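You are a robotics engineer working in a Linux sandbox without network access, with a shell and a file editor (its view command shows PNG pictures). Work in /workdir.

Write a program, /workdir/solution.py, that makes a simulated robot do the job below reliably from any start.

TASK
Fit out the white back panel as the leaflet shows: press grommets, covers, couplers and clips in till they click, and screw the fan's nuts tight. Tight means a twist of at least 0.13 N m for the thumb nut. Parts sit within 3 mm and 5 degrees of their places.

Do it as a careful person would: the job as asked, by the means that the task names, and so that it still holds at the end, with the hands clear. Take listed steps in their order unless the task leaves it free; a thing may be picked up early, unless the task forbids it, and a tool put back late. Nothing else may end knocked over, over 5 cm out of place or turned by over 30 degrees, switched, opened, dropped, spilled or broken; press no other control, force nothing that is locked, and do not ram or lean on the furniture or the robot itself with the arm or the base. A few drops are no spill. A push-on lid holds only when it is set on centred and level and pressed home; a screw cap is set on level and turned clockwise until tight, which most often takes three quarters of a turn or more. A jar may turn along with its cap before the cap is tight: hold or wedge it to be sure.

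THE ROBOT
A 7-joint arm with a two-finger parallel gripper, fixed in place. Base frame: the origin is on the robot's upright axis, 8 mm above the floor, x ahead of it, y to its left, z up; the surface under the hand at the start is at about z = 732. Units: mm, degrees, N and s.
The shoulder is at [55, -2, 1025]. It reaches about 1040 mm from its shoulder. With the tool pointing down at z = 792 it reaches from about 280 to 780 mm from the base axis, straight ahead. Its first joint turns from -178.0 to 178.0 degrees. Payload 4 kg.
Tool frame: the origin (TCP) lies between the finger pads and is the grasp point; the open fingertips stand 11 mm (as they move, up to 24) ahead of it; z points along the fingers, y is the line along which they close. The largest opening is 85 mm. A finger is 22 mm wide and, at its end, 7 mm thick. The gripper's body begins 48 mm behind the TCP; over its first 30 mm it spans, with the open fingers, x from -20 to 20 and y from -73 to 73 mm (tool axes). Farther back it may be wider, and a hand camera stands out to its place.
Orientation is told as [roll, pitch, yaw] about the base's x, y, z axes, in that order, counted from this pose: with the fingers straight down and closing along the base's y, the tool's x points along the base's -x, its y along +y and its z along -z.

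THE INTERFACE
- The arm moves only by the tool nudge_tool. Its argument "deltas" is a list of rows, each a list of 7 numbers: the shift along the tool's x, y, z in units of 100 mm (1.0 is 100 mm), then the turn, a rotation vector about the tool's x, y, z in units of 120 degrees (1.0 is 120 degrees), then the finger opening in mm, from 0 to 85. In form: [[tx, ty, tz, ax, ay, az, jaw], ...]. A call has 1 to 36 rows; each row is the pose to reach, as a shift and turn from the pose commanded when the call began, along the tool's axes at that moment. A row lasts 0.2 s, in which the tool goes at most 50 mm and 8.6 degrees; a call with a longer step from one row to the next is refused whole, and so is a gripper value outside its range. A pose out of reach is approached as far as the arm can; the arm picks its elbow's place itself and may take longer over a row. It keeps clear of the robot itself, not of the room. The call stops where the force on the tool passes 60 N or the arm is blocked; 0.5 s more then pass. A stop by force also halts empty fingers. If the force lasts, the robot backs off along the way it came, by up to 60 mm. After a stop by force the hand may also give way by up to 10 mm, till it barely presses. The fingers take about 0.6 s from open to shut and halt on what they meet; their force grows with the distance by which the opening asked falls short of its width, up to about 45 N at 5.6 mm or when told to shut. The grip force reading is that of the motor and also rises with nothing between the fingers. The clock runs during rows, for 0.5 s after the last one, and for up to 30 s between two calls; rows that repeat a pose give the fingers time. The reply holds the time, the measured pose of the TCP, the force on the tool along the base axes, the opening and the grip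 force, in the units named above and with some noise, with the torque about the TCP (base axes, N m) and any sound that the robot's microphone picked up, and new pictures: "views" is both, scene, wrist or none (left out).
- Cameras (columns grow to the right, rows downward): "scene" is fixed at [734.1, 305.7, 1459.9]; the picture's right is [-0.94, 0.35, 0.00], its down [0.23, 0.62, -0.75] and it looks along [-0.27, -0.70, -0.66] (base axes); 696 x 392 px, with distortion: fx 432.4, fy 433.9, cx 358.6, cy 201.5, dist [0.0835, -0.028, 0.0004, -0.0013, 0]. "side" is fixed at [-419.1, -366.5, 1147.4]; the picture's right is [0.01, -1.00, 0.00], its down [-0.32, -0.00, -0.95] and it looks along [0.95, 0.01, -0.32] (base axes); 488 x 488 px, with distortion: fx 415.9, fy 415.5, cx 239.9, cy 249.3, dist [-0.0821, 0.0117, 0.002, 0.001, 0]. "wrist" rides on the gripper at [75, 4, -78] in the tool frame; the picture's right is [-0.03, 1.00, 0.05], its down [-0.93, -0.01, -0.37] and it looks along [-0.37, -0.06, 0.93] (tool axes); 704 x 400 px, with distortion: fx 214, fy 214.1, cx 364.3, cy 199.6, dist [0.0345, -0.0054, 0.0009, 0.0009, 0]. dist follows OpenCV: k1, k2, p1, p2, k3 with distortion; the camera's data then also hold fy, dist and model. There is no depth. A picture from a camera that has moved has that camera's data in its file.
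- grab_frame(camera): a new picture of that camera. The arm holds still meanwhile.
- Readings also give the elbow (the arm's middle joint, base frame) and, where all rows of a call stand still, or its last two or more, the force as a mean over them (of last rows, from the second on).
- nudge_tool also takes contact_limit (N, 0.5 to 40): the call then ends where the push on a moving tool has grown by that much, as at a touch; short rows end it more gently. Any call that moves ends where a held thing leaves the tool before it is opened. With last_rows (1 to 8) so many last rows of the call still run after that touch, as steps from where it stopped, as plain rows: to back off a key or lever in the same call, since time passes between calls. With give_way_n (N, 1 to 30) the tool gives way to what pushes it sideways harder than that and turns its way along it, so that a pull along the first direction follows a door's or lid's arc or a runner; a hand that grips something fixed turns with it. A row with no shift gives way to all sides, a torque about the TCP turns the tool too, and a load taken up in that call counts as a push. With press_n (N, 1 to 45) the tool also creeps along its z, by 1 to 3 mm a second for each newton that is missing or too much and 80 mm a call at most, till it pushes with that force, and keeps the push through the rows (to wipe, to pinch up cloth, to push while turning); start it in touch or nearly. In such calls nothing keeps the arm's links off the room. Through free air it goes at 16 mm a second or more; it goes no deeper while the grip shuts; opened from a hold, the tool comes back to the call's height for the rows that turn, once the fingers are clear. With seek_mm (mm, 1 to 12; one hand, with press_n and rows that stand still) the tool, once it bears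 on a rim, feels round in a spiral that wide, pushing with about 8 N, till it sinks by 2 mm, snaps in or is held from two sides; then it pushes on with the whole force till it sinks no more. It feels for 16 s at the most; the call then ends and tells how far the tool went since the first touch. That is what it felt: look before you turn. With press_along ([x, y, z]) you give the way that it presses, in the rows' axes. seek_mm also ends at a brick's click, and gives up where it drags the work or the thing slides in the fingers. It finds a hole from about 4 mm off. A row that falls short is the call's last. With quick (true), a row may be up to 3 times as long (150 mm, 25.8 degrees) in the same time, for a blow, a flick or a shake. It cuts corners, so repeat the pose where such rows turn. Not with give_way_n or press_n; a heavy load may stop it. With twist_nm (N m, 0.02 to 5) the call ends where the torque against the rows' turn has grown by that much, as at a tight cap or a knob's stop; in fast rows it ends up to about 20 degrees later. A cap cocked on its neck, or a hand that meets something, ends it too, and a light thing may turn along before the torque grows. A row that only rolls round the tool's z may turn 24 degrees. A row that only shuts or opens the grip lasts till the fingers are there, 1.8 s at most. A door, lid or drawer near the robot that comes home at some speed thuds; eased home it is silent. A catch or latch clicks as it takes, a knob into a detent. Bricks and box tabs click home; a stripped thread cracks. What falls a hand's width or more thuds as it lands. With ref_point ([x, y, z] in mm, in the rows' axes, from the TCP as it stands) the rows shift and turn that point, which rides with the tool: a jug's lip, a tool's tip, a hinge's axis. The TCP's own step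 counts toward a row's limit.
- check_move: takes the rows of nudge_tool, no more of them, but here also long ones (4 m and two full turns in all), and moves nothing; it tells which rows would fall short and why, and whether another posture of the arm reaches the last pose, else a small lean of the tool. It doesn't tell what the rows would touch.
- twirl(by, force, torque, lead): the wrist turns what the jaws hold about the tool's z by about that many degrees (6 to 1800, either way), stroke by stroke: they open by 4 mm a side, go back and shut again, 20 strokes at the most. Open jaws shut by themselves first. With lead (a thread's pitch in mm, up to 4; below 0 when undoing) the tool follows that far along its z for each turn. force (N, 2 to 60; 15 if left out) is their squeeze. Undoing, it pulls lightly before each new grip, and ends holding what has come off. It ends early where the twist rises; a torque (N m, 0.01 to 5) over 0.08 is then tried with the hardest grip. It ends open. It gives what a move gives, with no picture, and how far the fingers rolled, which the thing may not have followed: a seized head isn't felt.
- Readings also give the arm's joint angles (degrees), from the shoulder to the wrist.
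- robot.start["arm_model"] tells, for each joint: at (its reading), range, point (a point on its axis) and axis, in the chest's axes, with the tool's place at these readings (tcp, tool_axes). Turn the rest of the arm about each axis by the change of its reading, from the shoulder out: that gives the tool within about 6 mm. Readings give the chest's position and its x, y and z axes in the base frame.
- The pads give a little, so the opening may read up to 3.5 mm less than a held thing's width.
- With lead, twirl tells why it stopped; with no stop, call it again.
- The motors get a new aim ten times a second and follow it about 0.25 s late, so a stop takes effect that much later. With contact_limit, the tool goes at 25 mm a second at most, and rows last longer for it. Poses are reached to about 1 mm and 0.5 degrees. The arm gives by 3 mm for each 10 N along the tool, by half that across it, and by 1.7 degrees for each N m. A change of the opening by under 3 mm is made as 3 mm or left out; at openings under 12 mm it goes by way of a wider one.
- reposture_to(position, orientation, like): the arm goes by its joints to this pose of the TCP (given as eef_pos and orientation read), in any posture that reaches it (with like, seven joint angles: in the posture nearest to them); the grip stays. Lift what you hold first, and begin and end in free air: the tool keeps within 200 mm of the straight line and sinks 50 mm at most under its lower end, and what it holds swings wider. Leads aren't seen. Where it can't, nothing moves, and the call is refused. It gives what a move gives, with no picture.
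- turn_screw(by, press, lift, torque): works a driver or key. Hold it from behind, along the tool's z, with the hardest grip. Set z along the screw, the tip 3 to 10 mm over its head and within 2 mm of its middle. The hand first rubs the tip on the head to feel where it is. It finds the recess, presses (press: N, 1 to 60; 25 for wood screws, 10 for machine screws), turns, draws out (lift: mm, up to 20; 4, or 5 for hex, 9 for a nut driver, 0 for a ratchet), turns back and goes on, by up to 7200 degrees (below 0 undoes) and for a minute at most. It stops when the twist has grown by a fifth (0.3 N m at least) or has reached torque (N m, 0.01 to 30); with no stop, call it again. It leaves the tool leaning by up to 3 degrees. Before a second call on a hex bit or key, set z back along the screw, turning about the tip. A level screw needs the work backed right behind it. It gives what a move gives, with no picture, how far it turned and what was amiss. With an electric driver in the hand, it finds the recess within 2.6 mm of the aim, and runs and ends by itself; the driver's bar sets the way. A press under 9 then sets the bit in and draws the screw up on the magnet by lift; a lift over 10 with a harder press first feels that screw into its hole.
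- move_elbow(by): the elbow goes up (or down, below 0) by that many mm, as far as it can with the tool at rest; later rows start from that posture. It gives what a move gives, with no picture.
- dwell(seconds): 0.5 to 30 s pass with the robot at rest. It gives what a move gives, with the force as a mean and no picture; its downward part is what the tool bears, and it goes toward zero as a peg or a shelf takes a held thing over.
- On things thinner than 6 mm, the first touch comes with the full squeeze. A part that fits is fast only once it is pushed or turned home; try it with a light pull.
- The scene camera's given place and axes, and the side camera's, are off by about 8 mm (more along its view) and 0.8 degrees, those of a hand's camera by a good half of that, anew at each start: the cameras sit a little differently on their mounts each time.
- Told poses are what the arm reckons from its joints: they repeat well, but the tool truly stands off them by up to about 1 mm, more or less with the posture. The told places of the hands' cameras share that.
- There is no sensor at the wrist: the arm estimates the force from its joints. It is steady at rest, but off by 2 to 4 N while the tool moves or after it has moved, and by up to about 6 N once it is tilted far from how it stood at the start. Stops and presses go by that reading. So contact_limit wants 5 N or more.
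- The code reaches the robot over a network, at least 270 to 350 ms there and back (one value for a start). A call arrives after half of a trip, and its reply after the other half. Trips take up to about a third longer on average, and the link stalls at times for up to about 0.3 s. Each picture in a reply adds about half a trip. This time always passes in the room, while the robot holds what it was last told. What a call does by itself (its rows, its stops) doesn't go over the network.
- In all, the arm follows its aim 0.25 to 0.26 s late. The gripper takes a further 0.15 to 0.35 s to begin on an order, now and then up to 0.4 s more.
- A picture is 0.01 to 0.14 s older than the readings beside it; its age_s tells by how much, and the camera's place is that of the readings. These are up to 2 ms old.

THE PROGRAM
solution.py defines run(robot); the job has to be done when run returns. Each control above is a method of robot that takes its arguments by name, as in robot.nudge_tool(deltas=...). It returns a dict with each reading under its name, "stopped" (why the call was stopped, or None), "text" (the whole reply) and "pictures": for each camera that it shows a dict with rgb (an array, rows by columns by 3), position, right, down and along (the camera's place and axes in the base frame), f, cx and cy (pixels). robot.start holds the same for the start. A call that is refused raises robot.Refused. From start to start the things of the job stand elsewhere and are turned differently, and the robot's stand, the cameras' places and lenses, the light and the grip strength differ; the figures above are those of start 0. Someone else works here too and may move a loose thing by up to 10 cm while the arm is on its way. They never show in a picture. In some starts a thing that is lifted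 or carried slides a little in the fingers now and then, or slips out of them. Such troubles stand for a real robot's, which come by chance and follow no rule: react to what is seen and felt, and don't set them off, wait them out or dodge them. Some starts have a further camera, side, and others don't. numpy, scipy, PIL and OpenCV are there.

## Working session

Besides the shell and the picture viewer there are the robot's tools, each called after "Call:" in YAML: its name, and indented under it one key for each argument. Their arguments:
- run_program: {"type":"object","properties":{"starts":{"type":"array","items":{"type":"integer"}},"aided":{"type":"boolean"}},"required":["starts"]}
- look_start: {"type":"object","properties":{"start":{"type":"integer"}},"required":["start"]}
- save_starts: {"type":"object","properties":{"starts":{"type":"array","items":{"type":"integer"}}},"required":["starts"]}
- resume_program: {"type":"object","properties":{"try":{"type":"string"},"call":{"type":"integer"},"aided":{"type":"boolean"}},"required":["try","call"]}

Start 0 reads:
time_s: 0.0
eef_pos: [238.9, -392.9, 1044.3]
orientation: [0.0, 0.0, 0.0]
wrist_force: [0.0, 0.0, 0.0]
torque: [0.0, 0.0, 0.0]
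finger_gap: 85.3
gripper_force: 0.1
joint angles: [-65.5, 17.4, 0.2, 85.9, -0.1, 76.7, -114.2]
elbow: [106.8, -117.1, 1425.9]
chest position: [0.2, 0.0, 1024.7]
chest axes: [[1.0, 0.0003, 0.0], [-0.0003, 1.0, 0.0], [0.0, 0.0, 1.0]]
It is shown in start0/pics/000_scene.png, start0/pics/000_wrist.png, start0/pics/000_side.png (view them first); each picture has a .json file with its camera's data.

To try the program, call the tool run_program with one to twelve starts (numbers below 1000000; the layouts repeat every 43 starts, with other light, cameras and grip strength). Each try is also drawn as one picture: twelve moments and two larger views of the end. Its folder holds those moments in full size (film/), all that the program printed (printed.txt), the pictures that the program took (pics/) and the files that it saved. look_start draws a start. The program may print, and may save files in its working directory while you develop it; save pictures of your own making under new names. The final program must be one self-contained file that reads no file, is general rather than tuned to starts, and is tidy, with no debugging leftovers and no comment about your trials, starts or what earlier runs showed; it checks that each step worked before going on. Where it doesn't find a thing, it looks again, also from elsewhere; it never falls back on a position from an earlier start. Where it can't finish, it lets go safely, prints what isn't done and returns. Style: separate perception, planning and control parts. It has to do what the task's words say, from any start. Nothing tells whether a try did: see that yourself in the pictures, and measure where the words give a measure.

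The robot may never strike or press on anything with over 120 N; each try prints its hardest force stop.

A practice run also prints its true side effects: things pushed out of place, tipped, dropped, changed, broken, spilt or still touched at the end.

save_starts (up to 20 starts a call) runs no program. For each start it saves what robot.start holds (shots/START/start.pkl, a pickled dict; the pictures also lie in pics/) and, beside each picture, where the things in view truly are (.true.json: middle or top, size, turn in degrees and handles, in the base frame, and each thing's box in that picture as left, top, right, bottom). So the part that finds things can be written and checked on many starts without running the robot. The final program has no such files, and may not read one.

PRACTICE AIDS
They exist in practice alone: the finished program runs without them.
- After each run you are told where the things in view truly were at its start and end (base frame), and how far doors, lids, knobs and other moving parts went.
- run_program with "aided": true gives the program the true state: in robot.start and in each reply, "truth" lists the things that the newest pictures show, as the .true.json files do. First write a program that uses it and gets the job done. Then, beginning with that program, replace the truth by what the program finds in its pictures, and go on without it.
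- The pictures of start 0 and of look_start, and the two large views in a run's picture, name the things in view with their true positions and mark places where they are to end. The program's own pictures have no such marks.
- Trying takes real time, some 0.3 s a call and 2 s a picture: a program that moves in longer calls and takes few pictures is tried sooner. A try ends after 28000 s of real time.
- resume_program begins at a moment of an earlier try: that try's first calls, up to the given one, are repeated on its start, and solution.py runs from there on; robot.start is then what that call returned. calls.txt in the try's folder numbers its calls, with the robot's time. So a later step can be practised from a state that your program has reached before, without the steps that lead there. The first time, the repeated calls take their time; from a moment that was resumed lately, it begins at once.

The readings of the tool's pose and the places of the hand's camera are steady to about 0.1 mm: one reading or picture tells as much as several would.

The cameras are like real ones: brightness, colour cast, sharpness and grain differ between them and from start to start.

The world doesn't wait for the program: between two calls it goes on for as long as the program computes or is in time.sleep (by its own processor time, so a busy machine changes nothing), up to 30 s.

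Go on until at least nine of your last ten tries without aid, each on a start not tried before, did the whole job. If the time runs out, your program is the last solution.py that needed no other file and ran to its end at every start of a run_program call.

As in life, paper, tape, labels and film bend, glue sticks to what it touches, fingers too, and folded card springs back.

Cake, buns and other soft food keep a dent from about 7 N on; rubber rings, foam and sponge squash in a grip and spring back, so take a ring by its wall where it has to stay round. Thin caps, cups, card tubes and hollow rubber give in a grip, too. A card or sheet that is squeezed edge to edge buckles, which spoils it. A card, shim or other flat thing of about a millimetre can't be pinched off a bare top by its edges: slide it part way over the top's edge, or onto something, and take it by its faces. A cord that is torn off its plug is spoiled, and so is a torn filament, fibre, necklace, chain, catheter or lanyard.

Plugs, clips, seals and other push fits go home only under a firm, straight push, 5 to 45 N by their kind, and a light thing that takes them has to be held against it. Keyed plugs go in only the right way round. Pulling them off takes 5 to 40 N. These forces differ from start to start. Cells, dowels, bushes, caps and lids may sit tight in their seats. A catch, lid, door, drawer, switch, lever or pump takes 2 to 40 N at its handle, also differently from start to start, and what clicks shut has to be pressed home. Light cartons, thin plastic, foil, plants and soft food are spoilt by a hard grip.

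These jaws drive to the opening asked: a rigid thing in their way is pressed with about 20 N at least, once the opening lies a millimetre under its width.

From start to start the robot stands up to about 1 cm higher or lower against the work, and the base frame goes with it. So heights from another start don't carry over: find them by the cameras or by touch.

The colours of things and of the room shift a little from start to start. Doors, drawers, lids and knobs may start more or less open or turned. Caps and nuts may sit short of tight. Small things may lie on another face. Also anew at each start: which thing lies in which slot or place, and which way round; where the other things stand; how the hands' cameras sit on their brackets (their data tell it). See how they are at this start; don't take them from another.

```bash
cd /workdir; ls -laR . | head -50; nproc; free -g; python3 -c "import cv2, scipy, numpy; print(cv2.__version__, scipy.__version__, numpy.__version__)"; for f in start0/pics/*.json; do echo $f; cat $f; echo; done
```

```text
.:
total 16
drwxr-xr-x  4 agent agent 4096 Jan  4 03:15 .
drwxr-xr-x 22 root  root  4096 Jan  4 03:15 ..
drwxr-xr-x  2 agent agent 4096 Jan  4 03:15 pics
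drwxr-xr-x  3 agent agent 4096 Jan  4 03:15 start0

./pics:
total 8
drwxr-xr-x 2 agent agent 4096 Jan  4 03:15 .
drwxr-xr-x 4 agent agent 4096 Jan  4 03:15 ..

./start0:
total 12
drwxr-xr-x 3 agent agent 4096 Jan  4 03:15 .
drwxr-xr-x 4 agent agent 4096 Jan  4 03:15 ..
drwxr-xr-x 2 agent agent 4096 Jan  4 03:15 pics

./start0/pics:
total 1168
drwxr-xr-x 2 agent agent   4096 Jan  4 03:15 .
drwxr-xr-x 3 agent agent   4096 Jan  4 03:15 ..
-rw-r--r-- 1 agent agent    273 Jan  1  1970 000_scene.json
-rw-r--r-- 1 agent agent 407242 Jan  1  1970 000_scene.png
-rw-r--r-- 1 agent agent    273 Jan  1  1970 000_side.json
-rw-r--r-- 1 agent agent 364902 Jan  1  1970 000_side.png
-rw-r--r-- 1 agent agent    277 Jan  1  1970 000_wrist.json
-rw-r--r-- 1 agent agent 394536 Jan  1  1970 000_wrist.png
2
               total        used        free      shared  buff/cache   available
Mem:               3           0           3           0           0           3
Swap:              0           0           0
4.12.0 1.16.1 2.3.5
start0/pics/000_scene.json
{"position": [734.1, 305.7, 1459.9], "right": [-0.9351, 0.3544, 0.0], "down": [0.2332, 0.6154, -0.7529], "along": [-0.2668, -0.704, -0.6581], "f": 432.4, "cx": 358.6, "cy": 201.5, "fy": 433.9, "dist": [0.0835, -0.028, 0.0004, -0.0013, 0], "model": "radial", "age_s": 0.035}
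start0/pics/000_side.json
{"position": [-419.1, -366.5, 1147.4], "right": [0.0133, -0.9999, 0.0], "down": [-0.3239, -0.0043, -0.9461], "along": [0.946, 0.0126, -0.3239], "f": 415.9, "cx": 239.9, "cy": 249.3, "fy": 415.5, "dist": [-0.0821, 0.0117, 0.002, 0.001, 0], "model": "radial", "age_s": 0.033}
start0/pics/000_wrist.json
{"position": [164.1, -388.8, 1122.0], "right": [0.0339, 0.9983, -0.0492], "down": [0.9295, -0.0135, 0.3686], "along": [0.3672, -0.0583, -0.9283], "f": 214.0, "cx": 364.3, "cy": 199.6, "fy": 214.1, "dist": [0.0345, -0.0054, 0.0009, 0.0009, 0], "model": "radial", "age_s": 0.031}
```

View /workdir/start0/pics/000_scene.png

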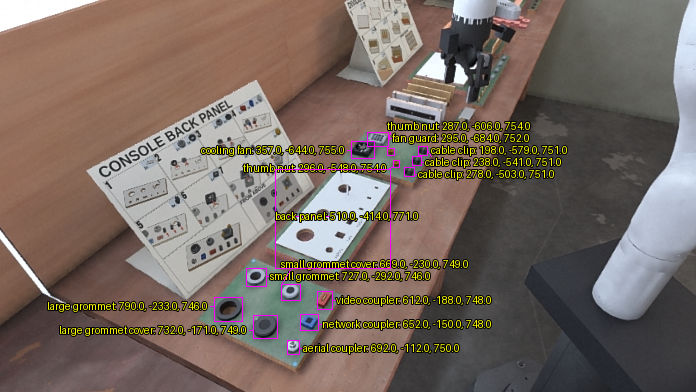

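View /workdir/start0/pics/000_wrist.png

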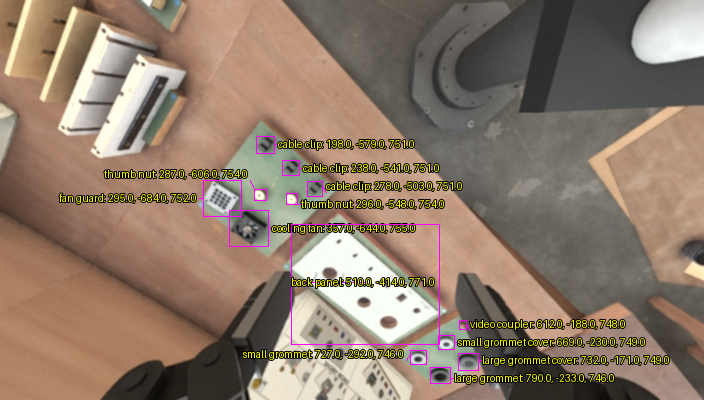

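View /workdir/start0/pics/000_side.png

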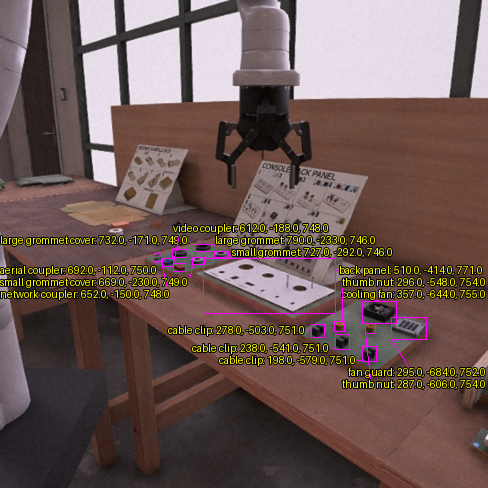

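Call:
save_starts:
  starts: [0,1,2,3,4,5,6,7,8,9,10,11,12,13,14,15,16,17,18,19]

```text
shots/0: start.pkl, pics/000_scene.true.json, pics/000_wrist.true.json, pics/000_side.true.json
shots/1: start.pkl, pics/000_scene.true.json, pics/000_wrist.true.json, pics/000_side.true.json
shots/2: start.pkl, pics/000_scene.true.json, pics/000_wrist.true.json, pics/000_side.true.json
shots/3: start.pkl, pics/000_scene.true.json, pics/000_wrist.true.json, pics/000_side.true.json
shots/4: start.pkl, pics/000_scene.true.json, pics/000_wrist.true.json, pics/000_side.true.json
shots/5: start.pkl, pics/000_scene.true.json, pics/000_wrist.true.json, pics/000_side.true.json
shots/6: start.pkl, pics/000_scene.true.json, pics/000_wrist.true.json, pics/000_side.true.json
shots/7: start.pkl, pics/000_scene.true.json, pics/000_wrist.true.json, pics/000_side.true.json
shots/8: start.pkl, pics/000_scene.true.json, pics/000_wrist.true.json, pics/000_side.true.json
shots/9: start.pkl, pics/000_scene.true.json, pics/000_wrist.true.json, pics/000_side.true.json
shots/10: start.pkl, pics/000_scene.true.json, pics/000_wrist.true.json, pics/000_side.true.json
shots/11: start.pkl, pics/000_scene.true.json, pics/000_wrist.true.json, pics/000_side.true.json
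shots/12: start.pkl, pics/000_scene.true.json, pics/000_wrist.true.json, pics/000_side.true.json
shots/13: start.pkl, pics/000_scene.true.json, pics/000_wrist.true.json, pics/000_side.true.json
shots/14: start.pkl, pics/000_scene.true.json, pics/000_wrist.true.json, pics/000_side.true.json
shots/15: start.pkl, pics/000_scene.true.json, pics/000_wrist.true.json, pics/000_side.true.json
shots/16: start.pkl, pics/000_scene.true.json, pics/000_wrist.true.json, pics/000_side.true.json
shots/17: start.pkl, pics/000_scene.true.json, pics/000_wrist.true.json, pics/000_side.true.json
shots/18: start.pkl, pics/000_scene.true.json, pics/000_wrist.true.json, pics/000_side.true.json
shots/19: start.pkl, pics/000_scene.true.json, pics/000_wrist.true.json, pics/000_side.true.json
```

```bash
cd /workdir; ls -R shots/0; cat shots/0/pics/000_scene.true.json; echo; python3 -c "
import pickle
d=pickle.load(open('shots/0/start.pkl','rb'))
for k,v in d.items():
    if k=='pictures':
        for c,p in v.items(): print(c,{a:(b if a!='rgb' else b.shape) for a,b in p.items()})
    else: print(k,repr(v))
"
```

```text
shots/0:
pics
start.pkl

shots/0/pics:
000_scene.json
000_scene.png
000_scene.true.json
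000_side.json
000_side.png
000_side.true.json
000_wrist.json
000_wrist.png
000_wrist.true.json
{"time_s": 0.0, "things": [{"name": "cooling fan", "centre": [357.0, -644.0, 755.0], "size": [50.0, 50.0, 15.0], "yaw": -132.0, "tilt": 0, "foot_top_z": [748.0, 763.0], "box": [351, 141, 374, 158]}, {"name": "fan guard", "centre": [295.0, -684.0, 752.0], "size": [50.0, 50.0, 9.0], "yaw": -130.0, "tilt": 0, "foot_top_z": [748.0, 757.0], "box": [367, 132, 388, 146]}, {"name": "large grommet", "centre": [790.0, -233.0, 746.0], "size": [48.0, 48.0, 19.0], "yaw": -137.0, "tilt": 0, "foot_top_z": [737.0, 756.0], "box": [214, 297, 242, 321]}, {"name": "small grommet", "centre": [727.0, -292.0, 746.0], "size": [38.0, 38.0, 19.0], "yaw": -137.0, "tilt": 0, "foot_top_z": [737.0, 756.0], "box": [246, 268, 266, 286]}, {"name": "large grommet cover", "centre": [732.0, -171.0, 749.0], "size": [44.0, 44.0, 17.0], "yaw": -137.0, "tilt": 0, "foot_top_z": [741.0, 758.0], "box": [253, 315, 277, 338]}, {"name": "small grommet cover", "centre": [669.0, -230.0, 749.0], "size": [34.0, 34.0, 17.0], "yaw": -137.0, "tilt": 0, "foot_top_z": [741.0, 758.0], "box": [281, 284, 300, 300]}, {"name": "aerial coupler", "centre": [692.0, -112.0, 750.0], "size": [22.0, 22.0, 27.0], "yaw": -137.0, "tilt": 0, "foot_top_z": [737.0, 764.0], "box": [287, 340, 299, 354]}, {"name": "network coupler", "centre": [652.0, -150.0, 748.0], "size": [21.0, 25.0, 22.0], "yaw": -137.0, "tilt": 0, "foot_top_z": [737.0, 759.0], "box": [300, 314, 318, 330]}, {"name": "video coupler", "centre": [612.0, -188.0, 748.0], "size": [31.0, 17.0, 22.0], "yaw": -137.0, "tilt": 0, "foot_top_z": [737.0, 759.0], "box": [317, 291, 332, 309]}, {"name": "cable clip", "centre": [278.0, -503.0, 751.0], "size": [14.0, 22.0, 26.0], "yaw": -137.0, "tilt":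 0, "foot_top_z": [738.0, 764.0], "box": [404, 167, 414, 176]}, {"name": "cable clip", "centre": [238.0, -541.0, 751.0], "size": [14.0, 22.0, 26.0], "yaw": -137.0, "tilt": 0, "foot_top_z": [738.0, 764.0], "box": [412, 156, 421, 165]}, {"name": "cable clip", "centre": [198.0, -579.0, 751.0], "size": [14.0, 22.0, 26.0], "yaw": -137.0, "tilt": 0, "foot_top_z": [738.0, 764.0], "box": [418, 146, 427, 155]}, {"name": "thumb nut", "centre": [296.0, -548.0, 754.0], "size": [18.0, 18.0, 13.0], "yaw": 43.0, "tilt": 0, "foot_top_z": [748.0, 761.0], "box": [393, 160, 399, 167]}, {"name": "thumb nut", "centre": [287.0, -606.0, 754.0], "size": [18.0, 18.0, 13.0], "yaw": 146.0, "tilt": 0, "foot_top_z": [748.0, 761.0], "box": [387, 148, 394, 155]}, {"name": "back panel", "centre": [510.0, -414.0, 771.0], "size": [300.0, 150.0, 46.0], "yaw": -137.0, "tilt": 0, "foot_top_z": [748.0, 794.0], "box": [275, 169, 390, 268]}]}
stopped None
text 'time_s: 0.0\neef_pos: [238.9, -392.9, 1044.3]\norientation: [0.0, 0.0, 0.0]\nwrist_force: [0.0, 0.0, 0.0]\ntorque: [0.0, 0.0, 0.0]\nfinger_gap: 85.3\ngripper_force: 0.1\njoint angles: [-65.5, 17.4, 0.2, 85.9, -0.1, 76.7, -114.2]\nelbow: [106.8, -117.1, 1425.9]\nchest position: [0.2, 0.0, 1024.7]\nchest axes: [[1.0, 0.0003, 0.0], [-0.0003, 1.0, 0.0], [0.0, 0.0, 1.0]]'
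time_s 0.0
eef_pos [238.9, -392.9, 1044.3]
orientation [0.0, 0.0, 0.0]
wrist_force [0.0, 0.0, 0.0]
torque [0.0, 0.0, 0.0]
finger_gap 85.3
gripper_force 0.1
joint angles [-65.5, 17.4, 0.2, 85.9, -0.1, 76.7, -114.2]
elbow [106.8, -117.1, 1425.9]
chest position [0.2, 0.0, 1024.7]
chest axes [[1.0, 0.0003, 0.0], [-0.0003, 1.0, 0.0], [0.0, 0.0, 1.0]]
scene {'position': array([ 734.1,  305.7, 1459.9]), 'right': array([-0.9351,  0.3544,  0.    ]), 'down': array([ 0.2332,  0.6154, -0.7529]), 'along': array([-0.2668, -0.704 , -0.6581]), 'f': 432.4, 'cx': 358.6, 'cy': 201.5, 'fy': 433.9, 'dist': array([ 0.0835, -0.028 ,  0.0004, -0.0013,  0.    ]), 'model': 'radial', 'age_s': 0.035, 'rgb': (392, 696, 3)}
wrist {'position': array([ 164.1, -388.8, 1122. ]), 'right': array([ 0.0339,  0.9983, -0.0492]), 'down': array([ 0.9295, -0.0135,  0.3686]), 'along': array([ 0.3672, -0.0583, -0.9283]), 'f': 214.0, 'cx': 364.3, 'cy': 199.6, 'fy': 214.1, 'dist': array([ 0.0345, -0.0054,  0.0009,  0.0009,  0.    ]), 'model': 'radial', 'age_s': 0.031, 'rgb': (400, 704, 3)}
side {'position': array([-419.1, -366.5, 1147.4]), 'right': array([ 0.0133, -0.9999,  0.    ]), 'down': array([-0.3239, -0.0043, -0.9461]), 'along': array([ 0.946 ,  0.0126, -0.3239]), 'f': 415.9, 'cx': 239.9, 'cy': 249.3, 'fy': 415.5, 'dist': array([-0.0821,  0.0117,  0.002 ,  0.001 ,  0.    ]), 'model': 'radial', 'age_s': 0.033, 'rgb': (488, 488, 3)}
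arm_model {'at': [-65.53, 17.4, 0.25, 85.94, -0.08, 76.69, -114.23], 'range': [[-175.0, 175.0], [-126.0, 126.0], [-175.0, 175.0], [2.0, 145.0], [-175.0, 175.0], [-117.0, 117.0], [-175.0, 175.0]], 'point': [[60.0, 0.0, -128.4], [55.1, -2.2, 0.0], [75.4, -62.1, 200.8], [107.2, -116.8, 401.5], [196.3, -299.1, 353.4], [238.7, -393.0, 329.0], [238.9, -392.9, 161.5]], 'axis': [[0.0, 0.0, 1.0], [0.9101, 0.4143, 0.0], [-0.1239, 0.2722, -0.9542], [0.9118, 0.4106, -0.0013], [-0.3992, 0.8874, 0.2307], [0.912, 0.4103, 0.0], [0.0002, -0.0004, 1.0]], 'slides': [False, False, False, False, False, False, False], 'tcp': [238.8, -392.8, 19.5], 'tool_axes': [[-1.0, 0.0001, 0.0001], [0.0001, 1.0, 0.0004], [-0.0002, 0.0004, -1.0]]}
```

Call:
save_starts:
  starts: [20,21,22,23,24,25,26,27,28,29,30,31,32,33,34,35,36,37,38,39]

```text
shots/20: start.pkl, pics/000_scene.true.json, pics/000_wrist.true.json, pics/000_side.true.json
shots/21: start.pkl, pics/000_scene.true.json, pics/000_wrist.true.json, pics/000_side.true.json
shots/22: start.pkl, pics/000_scene.true.json, pics/000_wrist.true.json, pics/000_side.true.json
shots/23: start.pkl, pics/000_scene.true.json, pics/000_wrist.true.json, pics/000_side.true.json
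shots/24: start.pkl, pics/000_scene.true.json, pics/000_wrist.true.json, pics/000_side.true.json
shots/25: start.pkl, pics/000_scene.true.json, pics/000_wrist.true.json, pics/000_side.true.json
shots/26: start.pkl, pics/000_scene.true.json, pics/000_wrist.true.json, pics/000_side.true.json
shots/27: start.pkl, pics/000_scene.true.json, pics/000_wrist.true.json, pics/000_side.true.json
shots/28: start.pkl, pics/000_scene.true.json, pics/000_wrist.true.json, pics/000_side.true.json
shots/29: start.pkl, pics/000_scene.true.json, pics/000_wrist.true.json, pics/000_side.true.json
shots/30: start.pkl, pics/000_scene.true.json, pics/000_wrist.true.json, pics/000_side.true.json
shots/31: start.pkl, pics/000_scene.true.json, pics/000_wrist.true.json, pics/000_side.true.json
shots/32: start.pkl, pics/000_scene.true.json, pics/000_wrist.true.json, pics/000_side.true.json
shots/33: start.pkl, pics/000_scene.true.json, pics/000_wrist.true.json, pics/000_side.true.json
shots/34: start.pkl, pics/000_scene.true.json, pics/000_wrist.true.json, pics/000_side.true.json
shots/35: start.pkl, pics/000_scene.true.json, pics/000_wrist.true.json, pics/000_side.true.json
shots/36: start.pkl, pics/000_scene.true.json, pics/000_wrist.true.json, pics/000_side.true.json
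shots/37: start.pkl, pics/000_scene.true.json, pics/000_wrist.true.json, pics/000_side.true.json
shots/38: start.pkl, pics/000_scene.true.json, pics/000_wrist.true.json, pics/000_side.true.json
shots/39: start.pkl, pics/000_scene.true.json, pics/000_wrist.true.json, pics/000_side.true.json
```

Call:
save_starts:
  starts: [40,41,42,43,44,45,86]

```text
shots/40: start.pkl, pics/000_scene.true.json, pics/000_wrist.true.json, pics/000_side.true.json
shots/41: start.pkl, pics/000_scene.true.json, pics/000_wrist.true.json, pics/000_side.true.json
shots/42: start.pkl, pics/000_scene.true.json, pics/000_wrist.true.json, pics/000_side.true.json
shots/43: start.pkl, pics/000_scene.true.json, pics/000_wrist.true.json, pics/000_side.true.json
shots/44: start.pkl, pics/000_scene.true.json, pics/000_wrist.true.json, pics/000_side.true.json
shots/45: start.pkl, pics/000_scene.true.json, pics/000_wrist.true.json, pics/000_side.true.json
shots/86: start.pkl, pics/000_scene.true.json, pics/000_wrist.true.json, pics/000_side.true.json
```

```bash
cd /workdir; mkdir -p dev; cat > dev/lay.py <<'E'
import json,pickle,glob,numpy as np,os
for s in sorted(int(x) for x in os.listdir('shots')):
    d=pickle.load(open(f'shots/{s}/start.pkl','rb'))
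    th={}
    for c in ('scene','wrist','side'):
        f=f'shots/{s}/pics/000_{c}.true.json'
        if os.path.exists(f):
            for t in json.load(open(f))['things']:
                th[(t['name'],tuple(t['centre']))]=t
    P=[t for t in th.values() if t['name']=='back panel'][0]
    a=np.radians(P['yaw']);R=np.array([[np.cos(a),np.sin(a)],[-np.sin(a),np.cos(a)]])
    print(s,[k for k in ('scene','side','wrist') if k in d],d['eef_pos'],d['orientation'],'panel',P['centre'],P['yaw'],P['size'],len(th))
    if s<8:
      for t in sorted(th.values(),key=lambda t:t['name']):
        q=R@(np.array(t['centre'][:2])-P['centre'][:2])
        print('    ',t['name'],q.round(),np.array(t['foot_top_z'])-P['foot_top_z'][0],t['size'],(t['yaw']-P['yaw']+180)%360-180,t['tilt'])
E
python3 dev/lay.py
```

```text
0 [] [238.9, -392.9, 1044.3] [0.0, 0.0, 0.0] panel [510.0, -414.0, 771.0] -137.0 [300.0, 150.0, 46.0] 15
     aerial coupler [-339.  -97.] [-11.  16.] [22.0, 22.0, 27.0] 0.0 0
     back panel [0. 0.] [ 0. 46.] [300.0, 150.0, 46.0] 0.0 0
     cable clip [230. -93.] [-10.  16.] [14.0, 22.0, 26.0] 0.0 0
     cable clip [286. -93.] [-10.  16.] [14.0, 22.0, 26.0] 0.0 0
     cable clip [341. -92.] [-10.  16.] [14.0, 22.0, 26.0] 0.0 0
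     cooling fan [269.  64.] [ 0. 15.] [50.0, 50.0, 15.0] 5.0 0
     fan guard [341.  51.] [0. 9.] [50.0, 50.0, 9.0] 7.0 0
     large grommet [-328.   59.] [-11.   8.] [48.0, 48.0, 19.0] 0.0 0
     large grommet cover [-328.  -26.] [-7. 10.] [44.0, 44.0, 17.0] 0.0 0
     network coupler [-284.  -96.] [-11.  11.] [21.0, 25.0, 22.0] 0.0 0
     small grommet [-242.   59.] [-11.   8.] [38.0, 38.0, 19.0] 0.0 0
     small grommet cover [-242.  -26.] [-7. 10.] [34.0, 34.0, 17.0] 0.0 0
     thumb nut [248. -48.] [ 0. 13.] [18.0, 18.0, 13.0] -180.0 0
     thumb nut [294. -12.] [ 0. 13.] [18.0, 18.0, 13.0] -77.0 0
     video coupler [-229.  -96.] [-11.  11.] [31.0, 17.0, 22.0] 0.0 0
1 [] [285.5, -360.8, 1052.5] [0.0, 0.0, 0.0] panel [479.0, -194.0, 771.0] -122.0 [300.0, 150.0, 46.0] 16
     aerial coupler [-341.  -94.] [-11.  16.] [22.0, 22.0, 27.0] 0.0 0
     back panel [0. 0.] [ 0. 46.] [300.0, 150.0, 46.0] 0.0 0
     cable clip [229. -95.] [-10.  16.] [14.0, 22.0, 26.0] 0.0 0
     cable clip [284. -96.] [-10.  16.] [14.0, 22.0, 26.0] 0.0 0
     cable clip [339. -96.] [-10.  16.] [14.0, 22.0, 26.0] 0.0 0
     cooling fan [241.  59.] [ 0. 15.] [50.0, 50.0, 15.0] 0.0 0
     drawer side [503.  -2.] [-11.  49.] [18.0, 180.0, 60.0] 0.0 0
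     fan guard [312.  42.] [0. 9.] [50.0, 50.0, 9.0] -180.0 0
     large grommet [-328.   61.] [-11.   8.] [48.0, 48.0, 19.0] 0.0 0
     large grommet cover [-328.  -24.] [-7. 10.] [44.0, 44.0, 17.0] 0.0 0
     network coupler [-286.  -94.] [-11.  11.] [21.0, 25.0, 22.0] 0.0 0
     small grommet [-242.   61.] [-11.   8.] [38.0, 38.0, 19.0] 0.0 0
     small grommet cover [-243.  -24.] [-7. 10.] [34.0, 34.0, 17.0] 0.0 0
     thumb nut [224.   6.] [ 0. 13.] [18.0, 18.0, 13.0] 61.0 0
     thumb nut [331. -36.] [ 0. 13.] [18.0, 18.0, 13.0] 109.0 0
     video coupler [-230.  -94.] [-11.  11.] [31.0, 17.0, 22.0] 0.0 0
2 [] [101.4, -362.2, 1081.0] [0.0, 0.0, 0.0] panel [419.0, -415.0, 786.0] -142.0 [300.0, 150.0, 46.0] 15
     aerial coupler [-340.  -95.] [-11.  16.] [22.0, 22.0, 27.0] 0.0 0
     back panel [0. 0.] [ 0. 46.] [300.0, 150.0, 46.0] 0.0 0
     cable clip [230. -96.] [-10.  16.] [14.0, 22.0, 26.0] 0.0 0
     cable clip [285. -95.] [-10.  16.] [14.0, 22.0, 26.0] 0.0 0
     cable clip [340. -96.] [-10.  16.] [14.0, 22.0, 26.0] 0.0 0
     cooling fan [255.  70.] [ 0. 15.] [50.0, 50.0, 15.0] 11.0 0
     fan guard [324. -34.] [0. 9.] [50.0, 50.0, 9.0] 86.0 0
     large grommet [-328.   59.] [-11.   8.] [48.0, 48.0, 19.0] 0.0 0
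     large grommet cover [-328.  -25.] [-7. 10.] [44.0, 44.0, 17.0] 0.0 0
     network coupler [-285.  -95.] [-11.  11.] [21.0, 25.0, 22.0] 0.0 0
     small grommet [-242.   60.] [-11.   8.] [38.0, 38.0, 19.0] 0.0 0
     small grommet cover [-242.  -25.] [-7. 10.] [34.0, 34.0, 17.0] 0.0 0
     thumb nut [267. -50.] [ 0. 13.] [18.0, 18.0, 13.0] -174.0 0
     thumb nut [205.   2.] [ 0. 13.] [18.0, 18.0, 13.0] 159.0 0
     video coupler [-229.  -95.] [-11.  11.] [31.0, 17.0, 22.0] 0.0 0
3 [] [289.6, -345.8, 1073.1] [0.0, 0.0, 0.0] panel [571.0, -328.0, 775.0] -121.0 [300.0, 150.0, 46.0] 15
     aerial coupler [-340.  -97.] [-11.  16.] [22.0, 22.0, 27.0] 0.0 0
     back panel [0. 0.] [ 0. 46.] [300.0, 150.0, 46.0] 0.0 0
     cable clip [231. -93.] [-10.  16.] [14.0, 22.0, 26.0] 0.0 0
     cable clip [286. -93.] [-10.  16.] [14.0, 22.0, 26.0] 0.0 0
     cable clip [341. -92.] [-10.  16.] [14.0, 22.0, 26.0] 0.0 0
     cooling fan [243.  52.] [ 0. 15.] [50.0, 50.0, 15.0] -1.0 0
     fan guard [322.  36.] [0. 9.] [50.0, 50.0, 9.0] -17.0 0
     large grommet [-328.   58.] [-11.   8.] [48.0, 48.0, 19.0] 0.0 0
     large grommet cover [-327.  -27.] [-7. 10.] [44.0, 44.0, 17.0] 3.0 0
     network coupler [-284.  -96.] [-11.  11.] [21.0, 25.0, 22.0] 0.0 0
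     small grommet [-242.   59.] [-11.   8.] [38.0, 38.0, 19.0] 0.0 0
     small grommet cover [-242.  -26.] [-7. 10.] [34.0, 34.0, 17.0] 0.0 0
     thumb nut [253. -11.] [ 0. 13.] [18.0, 18.0, 13.0] 95.0 0
     thumb nut [323. -42.] [ 0. 13.] [18.0, 18.0, 13.0] 128.0 0
     video coupler [-228.  -96.] [-11.  11.] [31.0, 17.0, 22.0] 0.0 0
4 [] [340.3, -309.1, 1000.0] [0.0, 0.0, 0.1] panel [433.0, -403.0, 776.0] -139.0 [300.0, 150.0, 46.0] 16
     aerial coupler [-341.  -95.] [-11.  16.] [22.0, 22.0, 27.0] 0.0 0
     back panel [0. 0.] [ 0. 46.] [300.0, 150.0, 46.0] 0.0 0
     cable clip [229. -96.] [-10.  16.] [14.0, 22.0, 26.0] 0.0 0
     cable clip [285. -96.] [-10.  16.] [14.0, 22.0, 26.0] 0.0 0
     cable clip [339. -96.] [-10.  16.] [14.0, 22.0, 26.0] 0.0 0
     cooling fan [245.  44.] [ 0. 15.] [50.0, 50.0, 15.0] -3.0 0
     fan guard [343.  69.] [0. 9.] [50.0, 50.0, 9.0] 3.0 0
     large grommet [-327.   61.] [-11.   8.] [48.0, 48.0, 19.0] 0.0 0
     large grommet cover [-329.  -24.] [-7. 10.] [44.0, 44.0, 17.0] 0.0 0
     leaflet [-12. 257.] [-16. 250.] [420.0, 193.0, 265.0] 11.0 0
     network coupler [-285.  -95.] [-11.  11.] [21.0, 25.0, 22.0] 0.0 0
     small grommet [-242.   60.] [-11.   8.] [38.0, 38.0, 19.0] 0.0 0
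     small grommet cover [-242.  -24.] [-7. 10.] [34.0, 34.0, 17.0] 0.0 0
     thumb nut [301. -22.] [ 0. 13.] [18.0, 18.0, 13.0] 160.0 0
     thumb nut [340. -19.] [ 0. 13.] [18.0, 18.0, 13.0] 164.0 0
     video coupler [-229.  -95.] [-11.  11.] [31.0, 17.0, 22.0] 0.0 0
5 [] [340.7, -262.4, 1067.0] [0.0, -0.1, -0.1] panel [374.0, -401.0, 775.0] -137.0 [300.0, 150.0, 46.0] 15
     aerial coupler [-340.  -95.] [-11.  16.] [22.0, 22.0, 27.0] 0.0 0
     back panel [0. 0.] [ 0. 46.] [300.0, 150.0, 46.0] 0.0 0
     cable clip [230. -96.] [-10.  16.] [14.0, 22.0, 26.0] 0.0 0
     cable clip [285. -96.] [-10.  16.] [14.0, 22.0, 26.0] 0.0 0
     cable clip [340. -96.] [-10.  16.] [14.0, 22.0, 26.0] 0.0 0
     cooling fan [250.  60.] [ 0. 15.] [50.0, 50.0, 15.0] -4.0 0
     fan guard [339.  53.] [0. 9.] [50.0, 50.0, 9.0] 13.0 0
     large grommet [-328.   60.] [-11.   8.] [48.0, 48.0, 19.0] 0.0 0
     large grommet cover [-328.  -25.] [-7. 10.] [44.0, 44.0, 17.0] 0.0 0
     network coupler [-285.  -95.] [-11.  11.] [21.0, 25.0, 22.0] 0.0 0
     small grommet [-242.   60.] [-11.   8.] [38.0, 38.0, 19.0] 0.0 0
     small grommet cover [-242.  -25.] [-7. 10.] [34.0, 34.0, 17.0] 0.0 0
     thumb nut [260. -14.] [ 0. 13.] [18.0, 18.0, 13.0] -148.0 0
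     thumb nut [313. -55.] [ 0. 13.] [18.0, 18.0, 13.0] 170.0 0
     video coupler [-229.  -95.] [-11.  11.] [31.0, 17.0, 22.0] 0.0 0
6 [] [441.1, -130.0, 1043.2] [0.0, 0.0, 0.0] panel [359.0, -425.0, 780.0] -147.0 [300.0, 150.0, 46.0] 15
     aerial coupler [-339.  -97.] [-11.  16.] [22.0, 22.0, 27.0] 0.0 0
     back panel [0. 0.] [ 0. 46.] [300.0, 150.0, 46.0] 0.0 0
     cable clip [230. -93.] [-10.  16.] [14.0, 22.0, 26.0] 0.0 0
     cable clip [285. -93.] [-10.  16.] [14.0, 22.0, 26.0] 0.0 0
     cable clip [340. -93.] [-10.  16.] [14.0, 22.0, 26.0] 0.0 0
     cooling fan [251.  59.] [ 0. 15.] [50.0, 50.0, 15.0] 9.0 0
     fan guard [327.  74.] [0. 9.] [50.0, 50.0, 9.0] -4.0 0
     large grommet [-328.   58.] [-11.   8.] [48.0, 48.0, 19.0] 0.0 0
     large grommet cover [-328.  -26.] [-7. 10.] [44.0, 44.0, 17.0] 0.0 0
     network coupler [-285.  -97.] [-11.  11.] [21.0, 25.0, 22.0] 0.0 0
     small grommet [-243.   59.] [-11.   8.] [38.0, 38.0, 19.0] 0.0 0
     small grommet cover [-173.  129.] [-16.   1.] [34.0, 34.0, 17.0] 71.0 0
     thumb nut [266.   9.] [ 0. 13.] [18.0, 18.0, 13.0] 135.0 0
     thumb nut [324.  11.] [ 0. 13.] [18.0, 18.0, 13.0] 169.0 0
     video coupler [-229.  -96.] [-11.  11.] [31.0, 17.0, 22.0] 0.0 0Traceback (most recent call last):
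  File "/workdir/dev/lay.py", line 10, in <module>
    P=[t for t in th.values() if t['name']=='back panel'][0]
      ~~~~~~~~~~~~~~~~~~~~~~~~~~~~~~~~~~~~~~~~~~~~~~~~~~~^^^
IndexError: list index out of range
```

```bash
cd /workdir; cat > dev/lay.py <<'E'
import json,pickle,glob,numpy as np,os
nom={'aerial coupler':(-340,-95),'network coupler':(-285,-95),'video coupler':(-229,-95),'large grommet':(-328,60),'small grommet':(-242,60),'large grommet cover':(-328,-25),'small grommet cover':(-242,-25)}
for s in sorted(int(x) for x in os.listdir('shots')):
    d=pickle.load(open(f'shots/{s}/start.pkl','rb'))
    th={}
    for c in ('scene','wrist','side'):
        f=f'shots/{s}/pics/000_{c}.true.json'
        if os.path.exists(f):
            for t in json.load(open(f))['things']:
                th[(t['name'],tuple(t['centre']))]=t
    P=[t for t in th.values() if t['name']=='back panel']
    if not P:
        print(s,'NO PANEL',d['eef_pos'],[(t['name'],t['centre']) for t in th.values()]);continue
    P=P[0]
    a=np.radians(P['yaw']);R=np.array([[np.cos(a),np.sin(a)],[-np.sin(a),np.cos(a)]])
    print(s,list(d['pictures']),d['eef_pos'],d['orientation'],'panel',P['centre'],P['yaw'],len(th), 'r=%.0f'%np.hypot(*P['centre'][:2]))
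    for t in sorted(th.values(),key=lambda t:t['name']):
        q=R@(np.array(t['centre'][:2])-P['centre'][:2])
        n=t['name']
        odd= (n in nom and (np.hypot(*(q-nom[n]))>6 or abs((t['yaw']-P['yaw']+180)%360-180)>3)) or (n=='cable clip' and (abs(q[1]+95)>6 or min(abs(q[0]-np.array([230,285,340])))>5)) or t['tilt']!=0 or (n in ('thumb nut','cooling fan','fan guard') and t['foot_top_z'][0]!=P['foot_top_z'][0]) or n not in list(nom)+['cable clip','thumb nut','cooling fan','fan guard','back panel']
        if odd: print('    ',t['name'],q.round(),np.array(t['foot_top_z'])-P['foot_top_z'][0],t['size'],(t['yaw']-P['yaw']+180)%360-180,t['tilt'])
E
python3 dev/lay.py
```

```text
0 ['scene', 'wrist', 'side'] [238.9, -392.9, 1044.3] [0.0, 0.0, 0.0] panel [510.0, -414.0, 771.0] -137.0 15 r=657
1 ['scene', 'wrist', 'side'] [285.5, -360.8, 1052.5] [0.0, 0.0, 0.0] panel [479.0, -194.0, 771.0] -122.0 16 r=517
     drawer side [503.  -2.] [-11.  49.] [18.0, 180.0, 60.0] 0.0 0
2 ['scene', 'wrist', 'side'] [101.4, -362.2, 1081.0] [0.0, 0.0, 0.0] panel [419.0, -415.0, 786.0] -142.0 15 r=590
3 ['scene', 'wrist', 'side'] [289.6, -345.8, 1073.1] [0.0, 0.0, 0.0] panel [571.0, -328.0, 775.0] -121.0 15 r=659
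4 ['scene', 'wrist', 'side'] [340.3, -309.1, 1000.0] [0.0, 0.0, 0.1] panel [433.0, -403.0, 776.0] -139.0 16 r=592
     leaflet [-12. 257.] [-16. 250.] [420.0, 193.0, 265.0] 11.0 0
5 ['scene', 'wrist', 'side'] [340.7, -262.4, 1067.0] [0.0, -0.1, -0.1] panel [374.0, -401.0, 775.0] -137.0 15 r=548
6 ['scene', 'wrist', 'side'] [441.1, -130.0, 1043.2] [0.0, 0.0, 0.0] panel [359.0, -425.0, 780.0] -147.0 15 r=556
     small grommet cover [-173.  129.] [-16.   1.] [34.0, 34.0, 17.0] 71.0 0
7 NO PANEL [146.8, -346.5, 1092.3] [('cooling fan', [303.0, -628.0, 764.0]), ('fan guard', [240.0, -677.0, 761.0]), ('large grommet', [746.0, -238.0, 755.0]), ('small grommet', [682.0, -295.0, 755.0]), ('large grommet cover', [690.0, -174.0, 758.0]), ('small grommet cover', [626.0, -231.0, 758.0]), ('aerial coupler', [652.0, -114.0, 759.0]), ('network coupler', [611.0, -150.0, 756.0]), ('video coupler', [569.0, -188.0, 756.0]), ('cable clip', [227.0, -493.0, 759.0]), ('cable clip', [186.0, -530.0, 759.0]), ('cable clip', [145.0, -566.0, 759.0]), ('thumb nut', [177.0, -596.0, 763.0]), ('thumb nut', [234.0, -554.0, 763.0])]
8 ['scene', 'wrist', 'side'] [287.2, -359.4, 1092.4] [-0.1, 0.0, 0.0] panel [384.0, -510.0, 776.0] -138.0 15 r=638
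9 NO PANEL [-92.2, -450.3, 1004.1] [('cooling fan', [231.0, -740.0, 754.0]), ('fan guard', [166.0, -801.0, 751.0]), ('large grommet', [673.0, -364.0, 745.0]), ('small grommet', [607.0, -419.0, 745.0]), ('large grommet cover', [618.0, -299.0, 748.0]), ('small grommet cover', [552.0, -354.0, 748.0]), ('aerial coupler', [582.0, -237.0, 749.0]), ('network coupler', [540.0, -273.0, 747.0]), ('video coupler', [497.0, -309.0, 747.0]), ('cable clip', [146.0, -604.0, 750.0]), ('cable clip', [104.0, -639.0, 750.0]), ('cable clip', [62.0, -674.0, 750.0]), ('thumb nut', [170.0, -711.0, 753.0]), ('thumb nut', [128.0, -694.0, 753.0]), ('edge pull', [-166.0, -792.0, 753.0])]
10 ['scene', 'wrist', 'side'] [371.8, -255.9, 1075.8] [0.0, 0.0, 0.0] panel [406.0, -300.0, 779.0] -125.0 16 r=505
     leaflet [  8. 218.] [-16. 249.] [420.0, 193.0, 265.0] -3.0 0
11 NO PANEL [5.3, -376.6, 1086.7] [('cooling fan', [284.0, -639.0, 762.0]), ('fan guard', [215.0, -670.0, 759.0]), ('large grommet', [736.0, -267.0, 753.0]), ('small grommet', [670.0, -322.0, 753.0]), ('large grommet cover', [682.0, -202.0, 756.0]), ('small grommet cover', [616.0, -257.0, 756.0]), ('aerial coupler', [646.0, -141.0, 757.0]), ('network coupler', [604.0, -176.0, 755.0]), ('video coupler', [561.0, -212.0, 755.0]), ('cable clip', [209.0, -507.0, 758.0]), ('cable clip', [167.0, -542.0, 758.0]), ('cable clip', [125.0, -577.0, 758.0]), ('thumb nut', [228.0, -540.0, 761.0]), ('thumb nut', [235.0, -585.0, 761.0])]
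12 ['scene', 'wrist', 'side'] [509.1, -188.8, 995.6] [0.0, 0.1, 0.0] panel [391.0, -410.0, 770.0] -137.0 16 r=567
     leaflet [-103.  247.] [-16. 249.] [420.0, 193.0, 265.0] 0.0 0
13 ['scene', 'wrist', 'side'] [478.2, -328.6, 1019.7] [0.0, 0.0, 0.0] panel [374.0, -459.0, 783.0] -136.0 16 r=592
     leaflet [ 92. 278.] [-16. 249.] [420.0, 193.0, 265.0] -12.0 0
14 NO PANEL [96.1, -449.7, 1025.1] [('cooling fan', [369.0, -612.0, 767.0]), ('fan guard', [316.0, -659.0, 764.0]), ('large grommet', [762.0, -188.0, 758.0]), ('small grommet', [705.0, -252.0, 758.0]), ('large grommet cover', [699.0, -131.0, 761.0]), ('small grommet cover', [642.0, -195.0, 761.0]), ('aerial coupler', [655.0, -75.0, 762.0]), ('network coupler', [619.0, -116.0, 759.0]), ('video coupler', [581.0, -158.0, 760.0]), ('cable clip', [273.0, -498.0, 762.0]), ('cable clip', [236.0, -539.0, 762.0]), ('cable clip', [199.0, -580.0, 762.0]), ('thumb nut', [275.0, -579.0, 766.0]), ('thumb nut', [331.0, -574.0, 766.0]), ('edge pull', [-11.0, -727.0, 766.0]), ('drawer side', [160.0, -765.0, 779.0])]
15 ['scene', 'wrist', 'side'] [490.7, -233.0, 1002.6] [0.0, 0.0, 0.0] panel [487.0, -466.0, 781.0] -138.0 15 r=674
16 NO PANEL [144.5, -404.4, 1077.9] [('cooling fan', [456.0, -595.0, 761.0]), ('fan guard', [422.0, -659.0, 758.0]), ('large grommet', [795.0, -112.0, 752.0]), ('small grommet', [748.0, -184.0, 752.0]), ('large grommet cover', [724.0, -65.0, 755.0]), ('small grommet cover', [677.0, -137.0, 755.0]), ('aerial coupler', [672.0, -17.0, 756.0]), ('network coupler', [642.0, -63.0, 753.0]), ('video coupler', [611.0, -110.0, 753.0]), ('cable clip', [358.0, -493.0, 756.0]), ('cable clip', [328.0, -538.0, 756.0]), ('cable clip', [298.0, -584.0, 756.0]), ('thumb nut', [387.0, -604.0, 760.0]), ('thumb nut', [433.0, -540.0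, 760.0])]
17 ['scene', 'wrist', 'side'] [454.9, -69.3, 1096.2] [0.0, 0.0, 0.1] panel [497.0, -344.0, 775.0] -136.0 15 r=604
18 NO PANEL [427.8, -131.6, 1082.7] [('cooling fan', [391.0, -690.0, 766.0]), ('fan guard', [322.0, -735.0, 763.0]), ('large grommet', [740.0, -246.0, 758.0]), ('small grommet', [686.0, -312.0, 758.0]), ('large grommet cover', [674.0, -192.0, 761.0]), ('small grommet cover', [620.0, -259.0, 761.0]), ('aerial coupler', [627.0, -139.0, 762.0]), ('network coupler', [592.0, -181.0, 759.0]), ('video coupler', [557.0, -225.0, 759.0]), ('cable clip', [268.0, -581.0, 762.0]), ('cable clip', [233.0, -624.0, 762.0]), ('cable clip', [199.0, -667.0, 762.0]), ('thumb nut', [287.0, -638.0, 765.0]), ('thumb nut', [332.0, -652.0, 765.0])]
19 ['scene', 'wrist', 'side'] [413.6, -133.3, 1077.2] [0.0, 0.0, 0.0] panel [396.0, -406.0, 788.0] -137.0 15 r=567
20 ['scene', 'wrist', 'side'] [489.0, -237.2, 1057.6] [0.0, -0.1, 0.0] panel [511.0, -384.0, 773.0] -120.0 15 r=639
21 ['scene', 'wrist', 'side'] [409.4, -210.3, 1090.8] [0.0, 0.0, 0.0] panel [503.0, -341.0, 787.0] -130.0 15 r=608
22 ['scene', 'wrist', 'side'] [513.2, -179.6, 1004.8] [0.0, 0.0, 0.0] panel [496.0, -269.0, 784.0] -123.0 16 r=564
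     leaflet [ 59. 249.] [-16. 249.] [420.0, 193.0, 265.0] -8.0 0
23 NO PANEL [481.9, -142.1, 1084.5] [('cooling fan', [148.0, -682.0, 763.0]), ('fan guard', [93.0, -752.0, 760.0]), ('large grommet', [645.0, -373.0, 754.0]), ('small grommet', [574.0, -421.0, 754.0]), ('large grommet cover', [598.0, -302.0, 757.0]), ('small grommet cover', [527.0, -350.0, 757.0]), ('aerial coupler', [569.0, -237.0, 758.0]), ('network coupler', [523.0, -268.0, 756.0]), ('video coupler', [477.0, -299.0, 756.0]), ('cable clip', [96.0, -556.0, 759.0]), ('cable clip', [50.0, -587.0, 759.0]), ('cable clip', [5.0, -618.0, 759.0]), ('thumb nut', [39.0, -659.0, 762.0]), ('thumb nut', [114.0, -602.0, 762.0])]
24 ['scene', 'wrist', 'side'] [443.7, -120.1, 1080.4] [0.0, 0.0, -0.1] panel [502.0, -368.0, 773.0] -125.0 15 r=622
25 ['scene', 'wrist', 'side'] [351.3, -288.8, 1041.7] [0.1, 0.0, 0.0] panel [381.0, -530.0, 782.0] -150.0 15 r=653
26 ['scene', 'wrist', 'side'] [188.7, -419.0, 1058.3] [0.0, 0.0, 0.1] panel [435.0, -327.0, 789.0] -128.0 16 r=544
     drawer side [503.   4.] [-11.  49.] [18.0, 180.0, 60.0] 0.0 0
27 NO PANEL [248.4, -386.8, 1017.9] [('cooling fan', [520.0, -503.0, 764.0]), ('fan guard', [442.0, -537.0, 761.0]), ('large grommet', [836.0, -26.0, 755.0]), ('small grommet', [791.0, -99.0, 755.0]), ('large grommet cover', [764.0, 19.0, 758.0]), ('small grommet cover', [719.0, -54.0, 758.0]), ('aerial coupler', [711.0, 66.0, 759.0]), ('network coupler', [682.0, 20.0, 757.0]), ('video coupler', [652.0, -28.0, 757.0]), ('cable clip', [408.0, -417.0, 760.0]), ('cable clip', [379.0, -463.0, 760.0]), ('cable clip', [350.0, -510.0, 760.0]), ('thumb nut', [500.0, -569.0, 763.0]), ('thumb nut', [438.0, -445.0, 763.0]), ('edge pull', [169.0, -691.0, 763.0]), ('drawer side', [343.0, -699.0, 776.0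])]
28 ['scene', 'wrist', 'side'] [253.5, -383.4, 1029.8] [0.0, 0.1, 0.1] panel [435.0, -404.0, 779.0] -136.0 15 r=594
     network coupler [-285.  -96.] [-11.  11.] [21.0, 25.0, 22.0] -4.0 0
29 ['scene', 'wrist', 'side'] [-6.3, -460.1, 1043.3] [0.0, 0.0, 0.0] panel [285.0, -421.0, 785.0] -146.0 16 r=508
     drawer side [504.  -1.] [-11.  49.] [18.0, 180.0, 60.0] 0.0 0
30 NO PANEL [-46.6, -457.4, 996.6] [('cooling fan', [229.0, -720.0, 755.0]), ('fan guard', [171.0, -761.0, 752.0]), ('large grommet', [682.0, -377.0, 747.0]), ('small grommet', [613.0, -428.0, 747.0]), ('large grommet cover', [632.0, -309.0, 750.0]), ('small grommet cover', [562.0, -360.0, 750.0]), ('aerial coupler', [600.0, -245.0, 751.0]), ('network coupler', [556.0, -278.0, 748.0]), ('video coupler', [510.0, -311.0, 748.0]), ('cable clip', [140.0, -582.0, 751.0]), ('cable clip', [96.0, -615.0, 751.0]), ('cable clip', [51.0, -647.0, 751.0]), ('thumb nut', [136.0, -699.0, 754.0]), ('thumb nut', [184.0, -647.0, 754.0]), ('edge pull', [-184.0, -749.0, 754.0]), ('drawer side', [-25.0, -821.0, 767.0])]
31 ['scene', 'wrist', 'side'] [427.4, -169.0, 1079.2] [0.0, -0.1, 0.0] panel [364.0, -407.0, 778.0] -133.0 15 r=546
32 ['scene', 'wrist', 'side'] [348.0, -273.9, 1019.7] [-0.1, -0.1, 0.0] panel [314.0, -440.0, 770.0] -139.0 16 r=541
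     leaflet [-31. 265.] [-16. 249.] [420.0, 193.0, 265.0] -5.0 0
33 ['scene', 'wrist', 'side'] [454.8, -148.6, 1028.1] [0.1, 0.0, 0.0] panel [360.0, -380.0, 781.0] -146.0 15 r=523
34 NO PANEL [456.3, 54.6, 1079.6] [('cooling fan', [438.0, -505.0, 762.0]), ('fan guard', [392.0, -570.0, 759.0]), ('large grommet', [749.0, -17.0, 753.0]), ('small grommet', [704.0, -91.0, 753.0]), ('large grommet cover', [676.0, 26.0, 756.0]), ('small grommet cover', [632.0, -47.0, 756.0]), ('aerial coupler', [622.0, 73.0, 757.0]), ('network coupler', [594.0, 26.0, 755.0]), ('video coupler', [565.0, -23.0, 755.0]), ('cable clip', [329.0, -416.0, 758.0]), ('cable clip', [301.0, -463.0, 758.0]), ('cable clip', [272.0, -511.0, 758.0]), ('thumb nut', [377.0, -490.0, 761.0]), ('thumb nut', [376.0, -429.0, 761.0])]
35 ['scene', 'wrist', 'side'] [454.5, -261.0, 1077.0] [0.0, 0.0, 0.0] panel [462.0, -319.0, 784.0] -128.0 16 r=561
     leaflet [-98. 243.] [-16. 249.] [420.0, 193.0, 265.0] -6.0 0
36 ['scene', 'wrist', 'side'] [309.3, -341.0, 1012.1] [0.0, -0.1, 0.0] panel [372.0, -461.0, 785.0] -134.0 16 r=592
     leaflet [ -1. 245.] [-16. 250.] [420.0, 193.0, 265.0] -9.0 0
37 ['scene', 'wrist', 'side'] [492.2, -116.4, 1043.3] [-0.1, 0.1, -0.1] panel [598.0, -297.0, 774.0] -122.0 15 r=668
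38 ['scene', 'wrist', 'side'] [164.9, -429.8, 989.4] [-0.1, 0.1, 0.1] panel [535.0, -372.0, 773.0] -123.0 16 r=652
     edge pull [ 591. -149.] [ 0. 13.] [70.0, 34.0, 13.0] 0.0 0
     small grommet cover [-241.  -27.] [-7. 10.] [34.0, 34.0, 17.0] -10.0 0
39 ['scene', 'wrist', 'side'] [502.5, -207.6, 1040.1] [0.0, -0.1, 0.0] panel [406.0, -404.0, 777.0] -129.0 15 r=573
40 ['scene', 'wrist', 'side'] [421.0, -288.6, 999.0] [0.0, 0.0, 0.1] panel [302.0, -485.0, 777.0] -142.0 16 r=571
     leaflet [ 46. 237.] [-16. 250.] [420.0, 193.0, 265.0] -9.0 0
41 NO PANEL [19.1, -375.6, 1074.9] [('cooling fan', [290.0, -593.0, 762.0]), ('fan guard', [244.0, -645.0, 759.0]), ('large grommet', [652.0, -156.0, 754.0]), ('small grommet', [597.0, -222.0, 754.0]), ('large grommet cover', [587.0, -102.0, 757.0]), ('small grommet cover', [532.0, -167.0, 757.0]), ('aerial coupler', [542.0, -47.0, 758.0]), ('network coupler', [506.0, -90.0, 755.0]), ('video coupler', [470.0, -132.0, 755.0]), ('cable clip', [175.0, -484.0, 758.0]), ('cable clip', [139.0, -526.0, 758.0]), ('cable clip', [104.0, -568.0, 758.0]), ('thumb nut', [236.0, -565.0, 761.0]), ('thumb nut', [163.0, -582.0, 761.0])]
42 ['scene', 'wrist', 'side'] [231.5, -357.2, 1058.9] [0.0, 0.0, 0.0] panel [430.0, -461.0, 786.0] -144.0 15 r=630
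43 NO PANEL [115.5, -444.9, 992.7] [('cooling fan', [357.0, -644.0, 755.0]), ('fan guard', [295.0, -684.0, 752.0]), ('large grommet', [790.0, -233.0, 746.0]), ('small grommet', [727.0, -292.0, 746.0]), ('large grommet cover', [732.0, -171.0, 749.0]), ('small grommet cover', [669.0, -230.0, 749.0]), ('aerial coupler', [692.0, -112.0, 750.0]), ('network coupler', [652.0, -150.0, 748.0]), ('video coupler', [612.0, -188.0, 748.0]), ('cable clip', [278.0, -503.0, 751.0]), ('cable clip', [238.0, -541.0, 751.0]), ('cable clip', [198.0, -579.0, 751.0]), ('thumb nut', [296.0, -548.0, 754.0]), ('thumb nut', [287.0, -606.0, 754.0]), ('edge pull', [-23.0, -709.0, 754.0]), ('drawer side', [143.0, -760.0, 767.0])]
44 ['scene', 'wrist', 'side'] [328.3, -322.4, 1011.9] [-0.1, -0.1, 0.1] panel [479.0, -194.0, 771.0] -122.0 16 r=517
     drawer side [503.  -2.] [-11.  49.] [18.0, 180.0, 60.0] 0.0 0
45 ['scene', 'wrist', 'side'] [173.1, -333.9, 1104.8] [0.0, 0.0, 0.0] panel [419.0, -415.0, 786.0] -142.0 15 r=590
86 ['scene', 'wrist', 'side'] [431.7, -329.6, 1055.7] [0.0, 0.0, 0.0] panel [510.0, -414.0, 771.0] -137.0 16 r=657
     leaflet [-121.  230.] [-16. 249.] [420.0, 193.0, 265.0] -6.0 0
```

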